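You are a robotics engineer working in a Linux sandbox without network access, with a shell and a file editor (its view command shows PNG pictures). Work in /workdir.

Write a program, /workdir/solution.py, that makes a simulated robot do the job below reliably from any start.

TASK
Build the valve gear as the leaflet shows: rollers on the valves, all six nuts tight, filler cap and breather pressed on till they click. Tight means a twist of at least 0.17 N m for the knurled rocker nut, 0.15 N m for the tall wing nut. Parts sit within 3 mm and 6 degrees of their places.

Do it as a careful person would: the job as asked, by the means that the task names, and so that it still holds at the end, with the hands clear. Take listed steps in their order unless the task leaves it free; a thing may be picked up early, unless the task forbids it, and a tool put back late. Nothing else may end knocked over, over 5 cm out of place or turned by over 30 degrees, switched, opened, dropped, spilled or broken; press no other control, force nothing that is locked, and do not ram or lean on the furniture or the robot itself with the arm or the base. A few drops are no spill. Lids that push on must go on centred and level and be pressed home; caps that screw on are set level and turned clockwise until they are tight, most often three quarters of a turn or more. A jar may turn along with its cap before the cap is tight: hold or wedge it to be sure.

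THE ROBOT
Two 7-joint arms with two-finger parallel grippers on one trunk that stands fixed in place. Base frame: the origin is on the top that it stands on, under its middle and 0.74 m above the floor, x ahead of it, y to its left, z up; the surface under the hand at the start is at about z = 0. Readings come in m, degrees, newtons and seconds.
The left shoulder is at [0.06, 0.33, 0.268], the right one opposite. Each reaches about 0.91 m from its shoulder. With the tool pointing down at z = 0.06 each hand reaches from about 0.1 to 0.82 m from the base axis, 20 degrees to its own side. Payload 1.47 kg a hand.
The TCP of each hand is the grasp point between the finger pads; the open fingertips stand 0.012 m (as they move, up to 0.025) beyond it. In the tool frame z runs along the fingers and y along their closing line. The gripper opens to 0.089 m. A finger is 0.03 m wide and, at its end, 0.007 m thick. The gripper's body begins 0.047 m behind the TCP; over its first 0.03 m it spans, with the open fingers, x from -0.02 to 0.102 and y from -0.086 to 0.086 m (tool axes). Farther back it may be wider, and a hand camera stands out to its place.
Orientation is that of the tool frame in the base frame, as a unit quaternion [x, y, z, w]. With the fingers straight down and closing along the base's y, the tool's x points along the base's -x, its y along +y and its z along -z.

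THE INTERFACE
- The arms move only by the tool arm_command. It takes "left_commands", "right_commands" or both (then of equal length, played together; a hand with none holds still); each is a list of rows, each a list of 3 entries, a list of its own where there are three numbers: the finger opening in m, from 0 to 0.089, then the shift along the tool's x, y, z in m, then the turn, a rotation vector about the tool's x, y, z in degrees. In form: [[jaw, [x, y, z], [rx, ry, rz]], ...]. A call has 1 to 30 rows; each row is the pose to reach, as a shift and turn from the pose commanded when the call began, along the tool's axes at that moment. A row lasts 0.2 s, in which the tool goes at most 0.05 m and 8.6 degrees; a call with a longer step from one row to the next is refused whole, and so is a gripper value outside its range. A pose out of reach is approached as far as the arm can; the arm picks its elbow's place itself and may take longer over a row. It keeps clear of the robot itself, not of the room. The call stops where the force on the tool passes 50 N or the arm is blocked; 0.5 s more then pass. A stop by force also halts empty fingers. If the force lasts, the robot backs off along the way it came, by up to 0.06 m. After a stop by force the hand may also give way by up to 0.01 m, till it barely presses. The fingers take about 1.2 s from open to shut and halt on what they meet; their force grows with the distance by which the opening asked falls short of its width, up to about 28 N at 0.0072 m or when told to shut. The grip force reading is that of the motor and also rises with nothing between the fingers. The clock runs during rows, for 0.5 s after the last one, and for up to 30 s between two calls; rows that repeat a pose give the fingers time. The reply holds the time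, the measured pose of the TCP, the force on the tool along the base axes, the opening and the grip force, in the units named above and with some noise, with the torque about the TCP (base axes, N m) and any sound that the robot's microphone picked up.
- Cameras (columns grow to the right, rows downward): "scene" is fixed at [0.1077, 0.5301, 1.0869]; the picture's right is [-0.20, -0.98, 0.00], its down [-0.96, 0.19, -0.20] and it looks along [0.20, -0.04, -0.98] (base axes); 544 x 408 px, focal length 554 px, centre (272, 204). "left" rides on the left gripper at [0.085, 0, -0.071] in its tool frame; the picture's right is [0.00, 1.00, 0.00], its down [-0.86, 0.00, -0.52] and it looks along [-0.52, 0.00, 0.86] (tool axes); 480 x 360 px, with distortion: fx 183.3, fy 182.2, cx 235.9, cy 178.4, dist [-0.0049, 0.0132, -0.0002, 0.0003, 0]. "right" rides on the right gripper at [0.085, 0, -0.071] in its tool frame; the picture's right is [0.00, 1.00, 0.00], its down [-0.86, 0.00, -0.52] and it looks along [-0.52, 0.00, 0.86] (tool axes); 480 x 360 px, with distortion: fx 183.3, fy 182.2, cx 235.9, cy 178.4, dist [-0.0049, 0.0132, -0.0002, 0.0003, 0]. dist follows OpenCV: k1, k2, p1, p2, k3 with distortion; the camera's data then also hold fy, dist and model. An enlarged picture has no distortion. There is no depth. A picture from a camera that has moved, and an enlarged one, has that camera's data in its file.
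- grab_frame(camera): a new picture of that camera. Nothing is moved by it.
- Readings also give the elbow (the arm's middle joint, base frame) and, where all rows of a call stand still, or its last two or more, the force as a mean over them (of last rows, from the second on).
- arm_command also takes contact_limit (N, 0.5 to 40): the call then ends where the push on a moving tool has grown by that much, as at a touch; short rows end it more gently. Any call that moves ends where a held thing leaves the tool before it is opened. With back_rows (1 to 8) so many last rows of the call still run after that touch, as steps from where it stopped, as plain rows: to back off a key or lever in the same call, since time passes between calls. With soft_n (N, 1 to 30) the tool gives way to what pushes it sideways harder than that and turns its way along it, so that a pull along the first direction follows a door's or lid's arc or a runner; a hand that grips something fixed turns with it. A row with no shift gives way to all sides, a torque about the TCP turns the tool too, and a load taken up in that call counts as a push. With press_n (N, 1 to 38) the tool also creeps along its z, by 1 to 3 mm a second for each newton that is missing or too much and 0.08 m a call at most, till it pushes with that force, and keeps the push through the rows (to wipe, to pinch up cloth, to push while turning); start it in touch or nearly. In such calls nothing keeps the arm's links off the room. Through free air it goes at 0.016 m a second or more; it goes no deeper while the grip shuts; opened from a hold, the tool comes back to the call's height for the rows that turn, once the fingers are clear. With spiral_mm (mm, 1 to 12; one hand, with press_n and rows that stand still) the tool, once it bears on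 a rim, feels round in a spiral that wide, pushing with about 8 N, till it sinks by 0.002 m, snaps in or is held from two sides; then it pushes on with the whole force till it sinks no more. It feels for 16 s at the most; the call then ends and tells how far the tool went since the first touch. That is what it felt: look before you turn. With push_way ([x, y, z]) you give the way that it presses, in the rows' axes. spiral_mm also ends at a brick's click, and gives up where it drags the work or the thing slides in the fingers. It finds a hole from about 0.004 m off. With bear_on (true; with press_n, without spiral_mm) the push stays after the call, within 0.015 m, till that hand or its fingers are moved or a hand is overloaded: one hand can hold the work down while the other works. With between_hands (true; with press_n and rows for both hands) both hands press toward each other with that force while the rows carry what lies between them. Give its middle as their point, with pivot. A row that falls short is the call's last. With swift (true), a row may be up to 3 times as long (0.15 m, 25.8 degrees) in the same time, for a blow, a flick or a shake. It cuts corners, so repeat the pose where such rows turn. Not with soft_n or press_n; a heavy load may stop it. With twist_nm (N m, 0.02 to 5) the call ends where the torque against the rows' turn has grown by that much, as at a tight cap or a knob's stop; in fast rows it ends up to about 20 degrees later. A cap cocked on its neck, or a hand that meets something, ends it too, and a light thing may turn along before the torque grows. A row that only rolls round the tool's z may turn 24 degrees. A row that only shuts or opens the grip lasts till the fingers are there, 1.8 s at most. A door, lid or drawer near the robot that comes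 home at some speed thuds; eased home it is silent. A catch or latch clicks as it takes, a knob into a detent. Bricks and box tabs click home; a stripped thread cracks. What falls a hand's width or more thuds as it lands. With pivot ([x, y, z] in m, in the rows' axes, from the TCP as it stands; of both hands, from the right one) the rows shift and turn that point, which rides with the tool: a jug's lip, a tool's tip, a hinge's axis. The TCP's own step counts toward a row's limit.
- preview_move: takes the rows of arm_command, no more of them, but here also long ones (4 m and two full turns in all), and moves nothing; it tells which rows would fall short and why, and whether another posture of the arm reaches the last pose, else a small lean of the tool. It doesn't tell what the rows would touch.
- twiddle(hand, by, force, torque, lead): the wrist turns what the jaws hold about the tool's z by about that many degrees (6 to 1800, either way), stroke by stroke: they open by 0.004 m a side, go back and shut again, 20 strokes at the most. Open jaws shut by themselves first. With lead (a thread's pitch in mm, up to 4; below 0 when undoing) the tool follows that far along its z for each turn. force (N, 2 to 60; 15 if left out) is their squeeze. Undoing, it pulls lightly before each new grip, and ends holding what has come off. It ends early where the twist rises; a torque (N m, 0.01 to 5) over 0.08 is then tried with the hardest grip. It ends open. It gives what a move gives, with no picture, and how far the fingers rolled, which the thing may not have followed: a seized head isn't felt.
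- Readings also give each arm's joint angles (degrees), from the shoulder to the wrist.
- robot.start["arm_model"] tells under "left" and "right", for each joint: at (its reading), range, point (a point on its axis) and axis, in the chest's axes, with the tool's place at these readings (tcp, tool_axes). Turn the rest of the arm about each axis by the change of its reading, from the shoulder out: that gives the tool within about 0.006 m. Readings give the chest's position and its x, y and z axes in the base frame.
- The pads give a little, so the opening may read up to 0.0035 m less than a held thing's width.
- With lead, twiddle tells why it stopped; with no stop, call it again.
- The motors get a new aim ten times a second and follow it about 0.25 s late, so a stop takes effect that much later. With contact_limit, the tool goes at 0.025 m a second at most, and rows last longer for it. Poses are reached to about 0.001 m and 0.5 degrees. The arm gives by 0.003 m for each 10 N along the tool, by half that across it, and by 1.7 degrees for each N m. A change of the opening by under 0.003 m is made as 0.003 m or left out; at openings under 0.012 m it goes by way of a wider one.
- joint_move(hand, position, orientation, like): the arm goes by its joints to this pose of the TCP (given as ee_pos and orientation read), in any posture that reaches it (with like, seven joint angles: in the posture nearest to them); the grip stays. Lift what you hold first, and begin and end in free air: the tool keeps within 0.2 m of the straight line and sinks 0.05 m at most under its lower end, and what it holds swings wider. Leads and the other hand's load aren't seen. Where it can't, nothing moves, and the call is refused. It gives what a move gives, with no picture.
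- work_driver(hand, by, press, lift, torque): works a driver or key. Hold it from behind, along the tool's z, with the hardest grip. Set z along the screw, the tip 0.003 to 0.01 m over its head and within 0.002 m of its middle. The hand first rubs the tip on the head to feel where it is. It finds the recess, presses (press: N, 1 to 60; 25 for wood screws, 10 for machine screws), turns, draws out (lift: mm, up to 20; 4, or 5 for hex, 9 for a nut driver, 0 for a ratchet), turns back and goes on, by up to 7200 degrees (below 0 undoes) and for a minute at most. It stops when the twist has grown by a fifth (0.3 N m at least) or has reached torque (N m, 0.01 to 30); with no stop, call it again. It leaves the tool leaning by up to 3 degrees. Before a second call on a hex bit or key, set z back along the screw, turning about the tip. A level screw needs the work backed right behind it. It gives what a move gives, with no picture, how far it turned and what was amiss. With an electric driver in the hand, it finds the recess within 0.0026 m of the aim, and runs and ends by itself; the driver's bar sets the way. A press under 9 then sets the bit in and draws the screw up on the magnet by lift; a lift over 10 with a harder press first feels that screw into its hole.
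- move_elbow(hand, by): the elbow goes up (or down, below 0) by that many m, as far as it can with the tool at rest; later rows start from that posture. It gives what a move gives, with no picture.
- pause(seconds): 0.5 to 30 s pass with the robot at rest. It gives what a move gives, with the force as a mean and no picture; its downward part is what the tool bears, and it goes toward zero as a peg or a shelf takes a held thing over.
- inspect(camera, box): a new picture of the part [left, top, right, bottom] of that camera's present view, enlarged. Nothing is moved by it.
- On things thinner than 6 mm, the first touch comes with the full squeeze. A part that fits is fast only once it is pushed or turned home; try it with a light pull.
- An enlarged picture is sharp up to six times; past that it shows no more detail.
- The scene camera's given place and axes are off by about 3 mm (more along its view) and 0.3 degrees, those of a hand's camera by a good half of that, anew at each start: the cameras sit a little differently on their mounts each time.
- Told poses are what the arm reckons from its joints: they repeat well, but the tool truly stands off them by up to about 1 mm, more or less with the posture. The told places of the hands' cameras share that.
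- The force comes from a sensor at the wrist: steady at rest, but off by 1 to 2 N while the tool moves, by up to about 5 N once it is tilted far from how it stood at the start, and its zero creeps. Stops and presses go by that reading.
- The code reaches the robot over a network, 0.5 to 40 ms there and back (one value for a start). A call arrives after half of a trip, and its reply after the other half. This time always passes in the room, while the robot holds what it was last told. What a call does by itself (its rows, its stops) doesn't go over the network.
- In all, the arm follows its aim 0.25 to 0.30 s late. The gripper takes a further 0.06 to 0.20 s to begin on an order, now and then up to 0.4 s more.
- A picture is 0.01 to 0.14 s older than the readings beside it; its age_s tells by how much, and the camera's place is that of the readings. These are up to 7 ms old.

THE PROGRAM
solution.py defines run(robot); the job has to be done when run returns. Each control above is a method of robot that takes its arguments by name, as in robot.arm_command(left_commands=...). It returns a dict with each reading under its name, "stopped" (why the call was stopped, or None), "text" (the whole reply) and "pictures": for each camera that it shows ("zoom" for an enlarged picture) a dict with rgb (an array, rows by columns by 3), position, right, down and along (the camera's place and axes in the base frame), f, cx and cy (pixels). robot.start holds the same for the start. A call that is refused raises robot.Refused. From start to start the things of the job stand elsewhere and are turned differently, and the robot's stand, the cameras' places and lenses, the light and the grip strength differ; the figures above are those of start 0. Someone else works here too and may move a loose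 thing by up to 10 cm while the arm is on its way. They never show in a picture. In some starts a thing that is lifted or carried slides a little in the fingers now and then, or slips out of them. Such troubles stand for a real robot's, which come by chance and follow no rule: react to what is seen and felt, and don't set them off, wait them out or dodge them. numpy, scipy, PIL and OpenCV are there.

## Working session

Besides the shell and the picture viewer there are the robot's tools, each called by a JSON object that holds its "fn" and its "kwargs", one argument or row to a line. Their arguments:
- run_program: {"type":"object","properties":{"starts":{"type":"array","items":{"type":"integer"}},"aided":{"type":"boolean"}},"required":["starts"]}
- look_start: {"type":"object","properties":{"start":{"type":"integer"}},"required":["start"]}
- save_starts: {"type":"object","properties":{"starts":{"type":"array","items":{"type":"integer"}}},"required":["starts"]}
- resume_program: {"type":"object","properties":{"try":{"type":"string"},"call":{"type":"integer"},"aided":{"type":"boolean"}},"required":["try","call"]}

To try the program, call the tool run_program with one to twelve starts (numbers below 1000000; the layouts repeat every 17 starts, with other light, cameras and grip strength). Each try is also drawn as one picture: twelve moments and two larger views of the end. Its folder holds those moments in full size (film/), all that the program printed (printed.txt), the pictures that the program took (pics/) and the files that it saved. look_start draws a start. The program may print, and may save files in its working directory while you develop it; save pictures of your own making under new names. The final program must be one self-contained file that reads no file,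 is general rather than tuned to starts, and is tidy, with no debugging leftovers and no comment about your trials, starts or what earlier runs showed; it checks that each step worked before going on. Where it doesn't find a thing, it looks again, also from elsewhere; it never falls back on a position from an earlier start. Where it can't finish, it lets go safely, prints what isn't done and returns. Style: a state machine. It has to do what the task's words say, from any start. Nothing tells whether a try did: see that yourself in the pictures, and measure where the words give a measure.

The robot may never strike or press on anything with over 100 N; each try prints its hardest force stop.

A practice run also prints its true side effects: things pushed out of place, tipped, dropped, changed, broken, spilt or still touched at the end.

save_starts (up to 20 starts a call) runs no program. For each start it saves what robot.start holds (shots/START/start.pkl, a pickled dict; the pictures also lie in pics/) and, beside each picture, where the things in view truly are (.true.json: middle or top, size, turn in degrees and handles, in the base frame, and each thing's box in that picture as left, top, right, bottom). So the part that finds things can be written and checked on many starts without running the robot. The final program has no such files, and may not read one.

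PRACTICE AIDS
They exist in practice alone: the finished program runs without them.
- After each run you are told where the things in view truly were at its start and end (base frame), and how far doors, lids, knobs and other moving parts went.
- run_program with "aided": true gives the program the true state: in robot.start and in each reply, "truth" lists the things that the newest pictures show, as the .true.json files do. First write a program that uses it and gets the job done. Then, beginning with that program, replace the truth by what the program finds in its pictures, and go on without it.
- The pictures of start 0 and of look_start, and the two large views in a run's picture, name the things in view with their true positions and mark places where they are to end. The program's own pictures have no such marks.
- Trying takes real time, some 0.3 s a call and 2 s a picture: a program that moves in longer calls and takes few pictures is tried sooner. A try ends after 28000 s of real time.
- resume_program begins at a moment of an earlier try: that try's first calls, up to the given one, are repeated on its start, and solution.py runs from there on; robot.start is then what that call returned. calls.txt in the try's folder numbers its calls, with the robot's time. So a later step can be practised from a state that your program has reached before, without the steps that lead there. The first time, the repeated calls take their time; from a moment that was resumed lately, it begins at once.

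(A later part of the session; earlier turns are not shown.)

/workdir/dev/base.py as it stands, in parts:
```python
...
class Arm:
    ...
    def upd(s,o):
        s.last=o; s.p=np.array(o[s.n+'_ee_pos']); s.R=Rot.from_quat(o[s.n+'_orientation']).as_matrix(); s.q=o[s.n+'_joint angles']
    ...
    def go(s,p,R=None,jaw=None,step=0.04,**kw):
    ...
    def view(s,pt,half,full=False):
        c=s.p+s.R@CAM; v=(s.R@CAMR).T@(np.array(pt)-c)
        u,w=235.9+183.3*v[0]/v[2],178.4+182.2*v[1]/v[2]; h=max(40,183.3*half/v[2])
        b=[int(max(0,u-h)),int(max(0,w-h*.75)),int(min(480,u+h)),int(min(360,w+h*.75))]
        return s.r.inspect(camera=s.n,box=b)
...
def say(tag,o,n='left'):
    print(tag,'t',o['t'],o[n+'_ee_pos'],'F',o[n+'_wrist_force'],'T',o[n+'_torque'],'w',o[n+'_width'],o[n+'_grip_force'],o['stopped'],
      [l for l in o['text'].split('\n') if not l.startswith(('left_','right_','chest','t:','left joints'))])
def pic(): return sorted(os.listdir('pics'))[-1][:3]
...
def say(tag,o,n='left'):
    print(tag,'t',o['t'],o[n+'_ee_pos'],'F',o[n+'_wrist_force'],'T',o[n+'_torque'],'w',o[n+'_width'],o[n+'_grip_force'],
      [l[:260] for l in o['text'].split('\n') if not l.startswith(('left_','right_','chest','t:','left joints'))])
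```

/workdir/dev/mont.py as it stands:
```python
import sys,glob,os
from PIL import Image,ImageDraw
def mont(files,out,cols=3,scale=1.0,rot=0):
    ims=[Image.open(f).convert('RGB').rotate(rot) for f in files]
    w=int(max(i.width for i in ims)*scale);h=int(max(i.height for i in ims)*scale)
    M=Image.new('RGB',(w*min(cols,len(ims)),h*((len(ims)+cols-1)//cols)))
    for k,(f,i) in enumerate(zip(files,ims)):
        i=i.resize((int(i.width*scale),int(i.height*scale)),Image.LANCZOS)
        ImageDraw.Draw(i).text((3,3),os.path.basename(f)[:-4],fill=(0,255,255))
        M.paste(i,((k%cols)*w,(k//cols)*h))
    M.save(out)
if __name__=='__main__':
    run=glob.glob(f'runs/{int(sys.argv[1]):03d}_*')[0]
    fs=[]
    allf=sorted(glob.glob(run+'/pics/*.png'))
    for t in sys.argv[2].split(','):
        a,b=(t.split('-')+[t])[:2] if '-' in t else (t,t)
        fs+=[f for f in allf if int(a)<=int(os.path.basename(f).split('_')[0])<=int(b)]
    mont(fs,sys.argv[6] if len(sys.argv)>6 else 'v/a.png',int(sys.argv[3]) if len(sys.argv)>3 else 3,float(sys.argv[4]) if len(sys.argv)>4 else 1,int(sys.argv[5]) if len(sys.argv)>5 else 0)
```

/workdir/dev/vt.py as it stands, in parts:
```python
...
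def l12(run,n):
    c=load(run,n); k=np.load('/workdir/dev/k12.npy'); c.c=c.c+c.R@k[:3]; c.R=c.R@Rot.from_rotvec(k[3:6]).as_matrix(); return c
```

{"fn": "resume_program", "kwargs": {
  "try": "008_start12",
  "call": 160,
  "aided": true
}}

```text
start 12: the program ran to its end; ended at 663 s after 72 calls; force stops 0; side effects: none; picture: runs/009_start12/film.png
truly, at the start (base frame, m): pushrod middle [0.326, -0.069, 0.039], turned -90.0 degrees; rocker arm middle [0.137, 0.404, 0.01], turned 125.0 degrees; pushrod middle [0.326, -0.109, 0.039], turned -90.0 degrees; rocker arm middle [0.102, 0.215, 0.01], turned 28.0 degrees; pushrod middle [0.326, -0.149, 0.039], turned -90.0 degrees; rocker arm middle [0.395, 0.076, 0.01], turned 84.0 degrees; pushrod middle [0.326, -0.189, 0.039], turned -90.0 degrees; rocker arm middle [0.167, 0.03, 0.01], turned -170.0 degrees; pushrod guide middle [0.41, 0.132, 0.005], turned -139.0 degrees; pushrod guide middle [0.35, 0.219, 0.005], turned 178.0 degrees; cork gasket middle [0.45, 0.278, 0.014], turned -90.0 degrees; clear rocker cover middle [0.432, -0.112, 0.043], turned -103.0 degrees; knurled rocker nut middle [0.233, 0.25, 0.012], turned -146.0 degrees; knurled rocker nut middle [0.392, 0.436, 0.008], turned -180.0 degrees; knurled rocker nut middle [0.276, 0.321, 0.012], turned -43.0 degrees; knurled rocker nut middle [0.157, 0.132, 0.008], turned -108.0 degrees
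truly, at the end (base frame, m): pushrod middle [0.315, 0.152, 0.049], turned -90.0 degrees; rocker arm middle [0.137, 0.404, 0.01], turned 125.0 degrees; pushrod middle [0.315, 0.112, 0.049], turned -90.0 degrees; rocker arm middle [0.102, 0.215, 0.01], turned 28.0 degrees; pushrod middle [0.315, 0.072, 0.049], turned -89.0 degrees; rocker arm middle [0.291, 0.073, 0.088], turned -90.0 degrees; pushrod middle [0.315, 0.033, 0.049], turned -90.0 degrees; rocker arm middle [0.29, 0.113, 0.088], turned -90.0 degrees; pushrod guide middle [0.314, 0.053, 0.055], turned -90.0 degrees; pushrod guide middle [0.316, 0.132, 0.055], turned -90.0 degrees; cork gasket middle [0.45, 0.278, 0.014], turned -90.0 degrees; clear rocker cover middle [0.432, -0.112, 0.043], turned -103.0 degrees; knurled rocker nut middle [0.233, 0.25, 0.012], turned -146.0 degrees; knurled rocker nut middle [0.29, 0.073, 0.101], turned 135.0 degrees; knurled rocker nut middle [0.29, 0.113, 0.101], turned 75.0 degrees; tall wing nut middle [0.254, -0.074, 0.062], turned -90.0 degrees
changed by as much as was asked; the commanded pose now lies on the row's line, as far along as the tool got"]
rocker open t 258.2 [0.2903, 0.0723, 0.1297] F [-0.2, -0.2, 0.1] T [0.02, -0.02, 0.0] w 0.0281 0.0 []
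nut down t 270.5 [0.1572, 0.1319, 0.0312] F [0.1, -0.1, 0.2] T [0.01, 0.02, 0.01] w 0.0349 0.1 []
nut grip t 272.1 [0.1572, 0.1319, 0.0311] F [0.1, -0.1, 0.2] T [0.02, 0.02, 0.0] w 0.0223 28.0 []
nut 235
nut put t 282.6 [0.2907, 0.1121, 0.1362] F [-0.4, 0.2, -0.1] T [0.0, 0.03, 0.01] w 0.0223 27.5 ["stopped in row 4 (left hand): the force on the tool changed by as much as was asked; the commanded pose now lies on the row's line, as far along as the tool got"]
tw t 346.6 [0.2898, 0.1124, 0.1341] F [0.2, 0.0, -0.2] T [0.0, 0.03, 0.0] w 0.0346 0.1 ['fingers rolled: 1150.0', 'strokes: 7']
[102.5, -39.9, -58.0, 152.6, -40.1, 58.9, -175.2]
tw t 407.5 [0.2891, 0.1136, 0.1317] F [0.1, 0.1, -0.2] T [-0.02, 0.02, 0.0] w 0.0346 0.1 ['fingers rolled: 900.0', 'strokes: 6']
[101.0, -39.0, -56.9, 153.5, -40.0, 57.5, -175.4]
tw t 451.4 [0.2896, 0.1118, 0.13] F [0.1, 0.2, 0.1] T [-0.04, 0.02, 0.0] w 0.0346 0.1 ['fingers rolled: 362.0', 'strokes: 5', 'stopped: the twist at the wrist rose to the torque asked for']
[64.9, -23.0, -21.5, 155.5, -12.6, 46.8, -38.8]
nut down t 463.5 [0.276, 0.3212, 0.0383] F [-0.2, 0.3, -0.1] T [-0.05, -0.02, -0.01] w 0.0346 0.0 ["stopped in row 5 (left hand): the force on the tool changed by as much as was asked; the commanded pose now lies on the row's line, as far along as the tool got"]
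nut grip t 465.0 [0.276, 0.3212, 0.0382] F [-0.2, 0.3, 0.1] T [-0.05, 0.0, -0.01] w 0.0223 27.2 []
nut 262
nut put t 476.7 [0.2903, 0.0721, 0.1394] F [-0.2, 0.4, -0.3] T [-0.04, 0.02, 0.0] w 0.0223 27.9 ["stopped in row 3 (left hand): the force on the tool changed by as much as was asked; the commanded pose now lies on the row's line, as far along as the tool got"]
tw t 541.2 [0.2895, 0.0727, 0.135] F [0.1, 0.2, 0.1] T [-0.04, 0.01, 0.0] w 0.0346 0.0 ['fingers rolled: 970.0', 'strokes: 6']
[107.3, -30.5, -58.1, 148.9, -33.6, 52.9, -175.2]
tw t 602.3 [0.2894, 0.0728, 0.1316] F [-0.1, 0.1, 0.1] T [-0.02, -0.01, 0.0] w 0.0346 0.0 ['fingers rolled: 900.0', 'strokes: 6']
[106.6, -30.0, -57.6, 149.7, -34.3, 51.6, -175.3]
tw t 657.4 [0.2895, 0.0721, 0.1299] F [0.2, 0.3, 0.1] T [-0.05, 0.04, 0.0] w 0.0346 0.0 ['fingers rolled: 543.0', 'strokes: 6', 'stopped: the twist at the wrist rose to the torque asked for']
[70.7, -17.3, -22.4, 151.1, -10.2, 44.6, -35.5]
```

```bash
cd /workdir; cut -c1-160 runs/009_start12/printed.txt | head -7; python3 dev/mont.py 9 1-300 4 0.85 180
```

```text
{'name': 'rocker arm', 'centre': [0.395, 0.076, 0.01], 'size': [0.021, 0.061, 0.02], 'yaw': 84.0, 'tilt': 0, 'foot_top_z': [0.0, 0.02]}
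rocker down t 241.8 [0.3951, 0.0761, 0.0291] F [-0.1, -0.2, 0.3] T [0.04, 0.0, 0.0] w 0.0349 0.1 []
rocker grip t 243.3 [0.3952, 0.0761, 0.0292] F [0.1, -0.4, 0.4] T [0.04, 0.01, 0.0] w 0.0212 27.9 []
rocker 212
rocker put t 257.1 [0.2903, 0.0727, 0.1287] F [-0.1, -0.1, -0.2] T [0.03, 0.05, 0.0] w 0.0212 27.7 ["stopped in row 5 (left hand): the force on the tool changed
rocker open t 258.2 [0.2903, 0.0723, 0.1297] F [-0.2, -0.2, 0.1] T [0.02, -0.02, 0.0] w 0.0281 0.0 []
nut down t 270.5 [0.1572, 0.1319, 0.0312] F [0.1, -0.1, 0.2] T [0.01, 0.02, 0.01] w 0.0349 0.1 []
```

View /workdir/v/a.png

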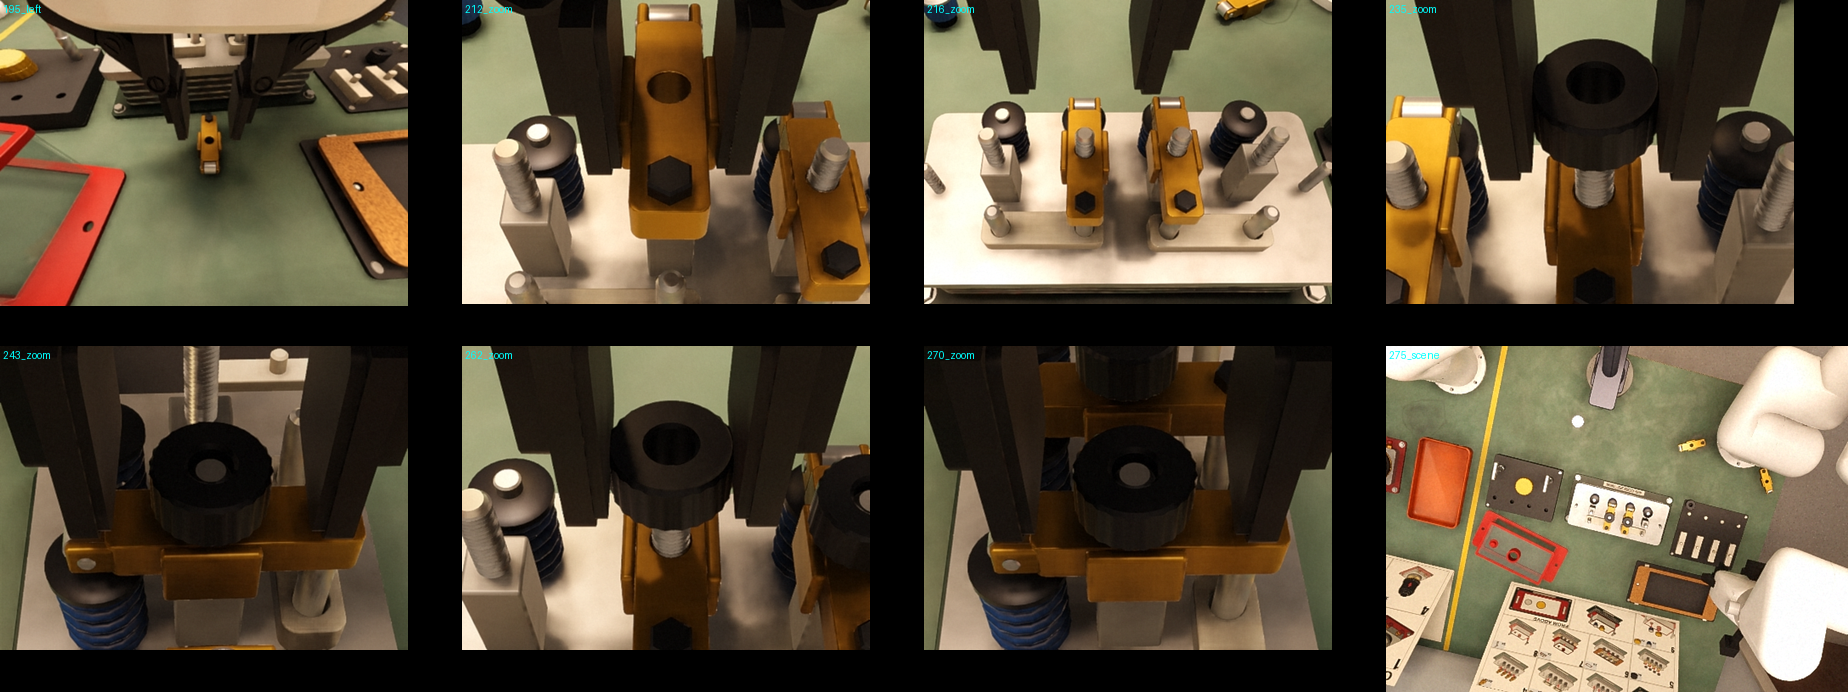

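```bash
cd /workdir; tail -2 runs/009_start12/calls.txt; cat > solution.py <<'EOF'
import sys; sys.path.insert(0,'/workdir/dev')
from base import *
H=np.array([0.2907,0.0922,0.051])
def run(robot):
    L=Arm(robot,'left'); L.jaw=0.035; t0=time.time()
    def take(tag,p,yaw,w,up=0.04):
        p=np.array(p); L.hop(p+[0,0,0.04],yaw,0.26); L.grip(w); L.fine(p+[0,0,0.02],yaw); say(tag+' down',L.down(0.02,6)); say(tag+' grip',L.grip(0.0))
        say('up',L.go(L.p+[0,0,up],step=0.01))
    def put(tag,p,yaw,dz,w,half=0.04,lim=5):
        p=np.array(p); L.hop(p+[0,0,0.02],yaw,0.26); L.fine(p,yaw); L.view(L.p+[0,0,-0.035],half); print(tag,pic()); say(tag+' put',L.down(dz,lim))
        if w: say(tag+' open',L.grip(w)); L.go(L.p+[0,0,0.05],step=0.015)
    def roll(a,step,lead=0,**kw):
        n=int(np.ceil(abs(a)/step)); o=robot.arm_command(left_commands=[[L.jaw,[0,0,lead*a/360*(i+1)/n],[0,0,a*(i+1)/n]] for i in range(n)],**kw); L.upd(o); return o
    take('gasket',[0.4507+0.043,0.278,0.0365],90,0.02)
    robot.grab_frame(camera='left')
    put('gasket',H+[0.043,0,0.09],90,0.036,None,0.1); robot.grab_frame(camera='left'); say('g',L.down(0.034,5)); robot.grab_frame(camera='left')
    say('g',L.grip(0.012)); say('g',L.go(L.p+[0.0005,0,0.08],step=0.01)); robot.grab_frame(camera='left')
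    take('cover',[0.433,-0.1121,0.093],77,0.045,0.1)
    put('cover',H+[0,0,0.16],90,0.035,None,0.1); robot.grab_frame(camera='left'); say('c',L.down(0.036,5)); say('c',L.grip(0.04)); L.go(L.p+[0,0,0.05]); robot.grab_frame(camera='left')
    print('real',time.time()-t0)
    take('wing',[0.2544,-0.0737,0.113],180,0.025,0.05)
    put('wing',H+[0,0.096,0.123],180,0.02,None,0.06)
    print(L.q)
    for k in range(24):
        o=roll(180,24,0.001,twist_nm=0.2); say('r',o); print(L.q)
        if o['stopped']: break
        L.grip(0.05)
        try: o=roll(-180,60,swift=True)
        except robot.Refused as e: print(e); o=roll(-180,24)
        L.fine([H[0],H[1]+0.096,L.p[2]],180); o=L.grip(0); say('   g',o)
    L.grip(0.03); L.go(L.p+[0,0,0.05]); print('real',time.time()-t0)
    for tag,p,yaw,w,y,z in (('cap',[0.283,-0.1284,0.049],180,0.05,0,0.12),('breather',[0.1148,-0.0439,0.040],90,0.045,-0.052,0.125)):
        take(tag,p,yaw,w); put(tag,H+[0,y,z],180,0.02,None,0.05)
        say('press',L.down(0.01,15,0.002)); say('press',L.down(0.012,35,0.002)); L.grip(w); L.go(L.p+[0,0,0.05]); robot.grab_frame(camera='left')
    L.hop([0.3,0.3,0.3],180,0.3); robot.grab_frame(camera='scene');print('real',time.time()-t0)
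EOF
```

```text
231 663.4 s arm_command
232 663.4 s grab_frame
```

{"fn": "resume_program", "kwargs": {
  "try": "009_start12",
  "call": 232,
  "aided": true
}}

```text
start 12: the program ran to its end; ended at 1065 s after 301 calls; force stops 0; side effects: none; picture: runs/010_start12/film.png
truly, at the start (base frame, m): pushrod middle [0.326, -0.069, 0.039], turned -90.0 degrees; rocker arm middle [0.137, 0.404, 0.01], turned 125.0 degrees; pushrod middle [0.326, -0.109, 0.039], turned -90.0 degrees; rocker arm middle [0.102, 0.215, 0.01], turned 28.0 degrees; pushrod middle [0.326, -0.149, 0.039], turned -90.0 degrees; rocker arm middle [0.395, 0.076, 0.01], turned 84.0 degrees; pushrod middle [0.326, -0.189, 0.039], turned -90.0 degrees; rocker arm middle [0.167, 0.03, 0.01], turned -170.0 degrees; pushrod guide middle [0.41, 0.132, 0.005], turned -139.0 degrees; pushrod guide middle [0.35, 0.219, 0.005], turned 178.0 degrees; cork gasket middle [0.45, 0.278, 0.014], turned -90.0 degrees; clear rocker cover middle [0.432, -0.112, 0.043], turned -103.0 degrees; knurled rocker nut middle [0.233, 0.25, 0.012], turned -146.0 degrees; knurled rocker nut middle [0.392, 0.436, 0.008], turned -180.0 degrees; knurled rocker nut middle [0.276, 0.321, 0.012], turned -43.0 degrees; knurled rocker nut middle [0.157, 0.132, 0.008], turned -108.0 degrees
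truly, at the end (base frame, m): pushrod middle [0.315, 0.152, 0.049], turned -90.0 degrees; rocker arm middle [0.137, 0.404, 0.01], turned 125.0 degrees; rocker arm middle [0.102, 0.215, 0.01], turned 28.0 degrees; rocker arm middle [0.291, 0.073, 0.088], turned -90.0 degrees; pushrod middle [0.315, 0.033, 0.049], turned -90.0 degrees; rocker arm middle [0.29, 0.113, 0.088], turned -90.0 degrees; pushrod guide middle [0.314, 0.053, 0.055], turned -90.0 degrees; pushrod guide middle [0.316, 0.132, 0.055], turned -90.0 degrees; cork gasket middle [0.292, 0.092, 0.066], turned -91.0 degrees; clear rocker cover middle [0.291, 0.086, 0.11], turned -91.0 degrees; knurled rocker nut middle [0.233, 0.25, 0.012], turned -146.0 degrees; knurled rocker nut middle [0.29, 0.073, 0.101], turned 135.0 degrees; knurled rocker nut middle [0.29, 0.113, 0.101], turned 75.0 degrees; tall wing nut middle [0.481, 0.245, 0.01], turned -74.0 degrees; tall wing nut middle [0.254, -0.184, 0.062], turned -90.0 degrees; oil filler cap middle [0.504, 0.13, 0.008], turned 2.0 degrees
0901, 0.1749] F [-5.6, 8.1, 25.3] T [-0.25, 0.32, -0.16] w 0.0382 27.6 []
STOP [0.2936 0.0911 0.2255] t: 1031.3
left_ee_pos: [0.2931, 0.0917, 0.2133]
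left_orientation: [1.0, -0.004, 0.004, 0.005]
left_wrist_force: [0.2, 0.1, 0.0]
left_torque: [-0.01, 0.02, -0.01]
left_width: 0.0497
left_grip_force: 0.1
left_joint angles: [43.8, -26.6, 1.7, 144.9, 1.0, 60.8, 44.4]
left_elbow: [-0.002, 0.3872, 0.5539]
right_ee_pos: [0.2989, -0.3999, 0.3498]
right_orientation: [0.001, 1.0, 0.0, 0.001]
right_wrist_force: [0.3, 0.3, -0.1]
right_torque: [-0.06, 0.05, 0.0]
right_width: 0.0889
right_grip_force: 0.1
right_joint angles: [40.2, -57.1, -29.8, 131.7, -25.1, 100.3, -161.9]
right_elbow: [-0.0918, -0.4931, 0.4661]
left joints allow a turn about the tool's z of: [280.0, -180.0]
chest position: [0.0001, -0.0,
breather down t 1042.0 [0.1143, -0.0433, 0.0396] F [0.1, 0.5, 0.0] T [-0.07, 0.0, 0.0] w 0.0446 0.1 []
breather grip t 1043.5 [0.1141, -0.0433, 0.0398] F [-0.2, 0.6, 0.8] T [-0.06, -0.01, 0.0] w 0.0248 27.8 []
up t 1045.1 [0.1141, -0.0432, 0.0799] F [0.0, 0.2, -0.4] T [-0.02, -0.01, 0.0] w 0.0248 28.0 []
breather 576
breather put t 1054.5 [0.2911, 0.0403, 0.1763] F [-0.2, 0.8, 1.6] T [-0.04, 0.01, 0.0] w 0.0284 27.8 ["stopped in row 3 (left hand): the force on the tool changed by as much as was asked; the commanded pose now lies on the row's line, as far along as the tool got"]
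press t 1056.2 [0.2912, 0.0399, 0.1763] F [-0.2, 0.6, 1.1] T [-0.05, 0.02, -0.01] w 0.0284 28.2 ["stopped in row 5 (left hand): the force on the tool changed by as much as was asked; the commanded pose now lies on the row's line, as far along as the tool got"]
press t 1058.0 [0.2926, 0.0388, 0.1754] F [-2.7, 6.5, 21.8] T [0.07, 0.16, -0.02] w 0.0284 27.9 []
STOP [0.2924 0.0389 0.2261] t: 1061.3
left_ee_pos: [0.2907, 0.0398, 0.2134]
left_orientation: [1.0, 0.001, 0.001, -0.002]
left_wrist_force: [0.1, 0.4, -0.2]
left_torque: [-0.05, 0.01, -0.01]
left_width: 0.0454
left_grip_force: 0.1
left_joint angles: [50.4, -18.0, 1.1, 137.7, 0.2, 60.4, 51.5]
left_elbow: [0.033, 0.3611, 0.5631]
right_ee_pos: [0.2989, -0.3999, 0.3498]
right_orientation: [0.001, 1.0, 0.0, 0.001]
right_wrist_force: [0.4, 0.8, -0.2]
right_torque: [-0.12, 0.06, 0.0]
right_width: 0.0889
right_grip_force: 0.1
right_joint angles: [40.2, -57.1, -29.8, 131.7, -25.1, 100.3, -161.9]
right_elbow: [-0.0918, -0.4931, 0.4661]
left joints allow a turn about the tool's z of: [280.0, -130.0]
chest position: [0.0001, -0.0,
real 272.9719133377075
```

```bash
cd /workdir; grep -vE '^(left|right|chest)' runs/010_start12/printed.txt | cut -c1-150 | head -34;  grep -E '^(real|cap|press)' runs/010_start12/printed.txt | cut -c1-150; python3 dev/mont.py 10 1-600 4 0.85 180
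```

```text
gasket down t 674.0 [0.4944, 0.278, 0.036] F [0.1, 0.5, -0.1] T [-0.08, 0.03, 0.0] w 0.0194 0.0 []
gasket grip t 675.5 [0.4942, 0.278, 0.0359] F [-0.7, 0.3, 0.2] T [-0.08, 0.03, 0.08] w 0.0079 27.7 []
up t 677.1 [0.4934, 0.2782, 0.0766] F [0.2, 0.4, -0.3] T [-0.06, 0.03, -0.01] w 0.0079 28.5 []
gasket 294
gasket put t 687.7 [0.334, 0.0916, 0.1052] F [0.4, 0.3, 0.0] T [-0.06, 0.04, 0.0] w 0.0079 28.2 []
g t 689.3 [0.3342, 0.0914, 0.0934] F [0.0, 0.2, -0.3] T [-0.03, -0.02, 0.0] w 0.0083 27.6 ["stopped in row 5 (left hand): the force on the tool change
g t 690.4 [0.3346, 0.0913, 0.0944] F [1.5, 0.5, -0.1] T [-0.07, -0.03, 0.01] w 0.0119 0.2 []
g t 693.0 [0.3338, 0.092, 0.1739] F [0.2, 0.6, -0.1] T [-0.09, 0.02, 0.0] w 0.0122 0.2 []
cover down t 705.4 [0.4336, -0.1119, 0.0925] F [0.2, 0.4, 0.2] T [-0.05, 0.02, 0.0] w 0.0454 0.1 []
cover grip t 707.0 [0.4335, -0.1119, 0.0927] F [-0.1, 0.3, 0.0] T [-0.18, 0.0, -0.02] w 0.0281 27.5 []
up t 709.7 [0.4335, -0.1124, 0.1927] F [0.0, 0.5, -2.2] T [-0.07, 0.0, 0.0] w 0.0281 27.8 []
cover 319
cover put t 719.1 [0.2906, 0.0926, 0.1762] F [-0.2, 0.3, -1.8] T [-0.04, -0.03, 0.0] w 0.0281 27.3 []
c t 720.5 [0.2911, 0.092, 0.171] F [-0.2, -1.1, -0.6] T [-0.15, 0.01, -0.01] w 0.0281 28.5 ["stopped in row 4 (left hand): the force on the tool chang
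c t 721.8 [0.2911, 0.092, 0.171] F [-0.1, 0.2, -0.1] T [-0.02, -0.01, 0.0] w 0.0396 0.2 []
real 39.790085792541504
wing down t 734.4 [0.255, -0.0727, 0.1131] F [0.2, 0.5, 0.1] T [-0.08, 0.03, 0.01] w 0.0245 0.1 []
wing grip t 735.9 [0.2549, -0.0729, 0.113] F [0.1, -0.2, -0.1] T [-0.12, 0.03, 0.01] w 0.0079 27.9 []
up t 737.9 [0.2549, -0.0733, 0.1638] F [0.0, 0.2, -0.6] T [-0.03, 0.0, 0.0] w 0.0079 27.4 []
wing 343
wing put t 746.8 [0.2918, 0.1875, 0.1764] F [-0.6, 0.0, 1.9] T [-0.06, 0.05, 0.0] w 0.0079 27.6 ["stopped in row 2 (left hand): the force on the tool 
[30.0, -38.2, 1.4, 158.8, 1.1, 59.0, 30.4]
r t 748.9 [0.2917, 0.1875, 0.1764] F [-0.9, 0.5, 3.7] T [0.0, 0.09, 0.0] w 0.0079 28.1 []
[69.3, -46.2, -35.4, 157.4, -27.1, 65.1, -125.3]
row 1 steps farther than a row can; nothing moved
   g t 757.6 [0.2934, 0.1875, 0.186] F [-2.9, 5.1, 18.8] T [0.2, 0.27, -0.01] w 0.0108 28.1 []
r t 760.5 [0.2933, 0.1876, 0.1839] F [0.3, 0.7, 13.0] T [-0.1, -0.21, 0.02] w 0.0083 27.8 []
[68.7, -47.0, -34.4, 157.0, -27.0, 65.8, -124.6]
row 1 steps farther than a row can; nothing moved
   g t 770.0 [0.2914, 0.1888, 0.1756] F [0.0, 0.4, -0.1] T [-0.05, -0.01, 0.0] w 0.0 21.0 []
r t 772.2 [0.2914, 0.1885, 0.1755] F [-0.2, 0.2, 0.5] T [-0.03, -0.04, 0.0] w 0.0 22.2 []
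[68.9, -45.7, -35.2, 157.3, -26.6, 65.1, -125.8]
row 1 steps farther than a row can; nothing moved
   g t 779.7 [0.2907, 0.1883, 0.1749] F [-0.1, 0.2, -0.1] T [-0.03, -0.01, 0.0] w 0.0 20.5 []
real 39.790085792541504
real 212.85760927200317
cap down t 1011.3 [0.283, -0.1284, 0.0484] F [0.0, 0.4, 0.2] T [-0.06, -0.01, 0.0] w 0.05 0.0 []
cap grip t 1012.8 [0.2826, -0.1282, 0.0483] F [0.0, 0.3, 0.4] T [-0.05, 0.0, 0.0] w 0.0374 28.1 []
cap 553
cap put t 1023.8 [0.2928, 0.0906, 0.1759] F [-0.7, 0.9, 3.0] T [-0.03, 0.02, -0.01] w 0.0382 28.0 ["stopped in row 2 (left hand): the force on the too
press t 1025.3 [0.2938, 0.0904, 0.1753] F [-0.5, -1.0, 1.8] T [-0.08, 0.0, 0.0] w 0.0382 28.1 ["stopped in row 5 (left hand): the force on the tool ch
press t 1027.2 [0.2943, 0.0901, 0.1749] F [-5.6, 8.1, 25.3] T [-0.25, 0.32, -0.16] w 0.0382 27.6 []
press t 1056.2 [0.2912, 0.0399, 0.1763] F [-0.2, 0.6, 1.1] T [-0.05, 0.02, -0.01] w 0.0284 28.2 ["stopped in row 5 (left hand): the force on the tool 
press t 1058.0 [0.2926, 0.0388, 0.1754] F [-2.7, 6.5, 21.8] T [0.07, 0.16, -0.02] w 0.0284 27.9 []
real 272.9719133377075
```

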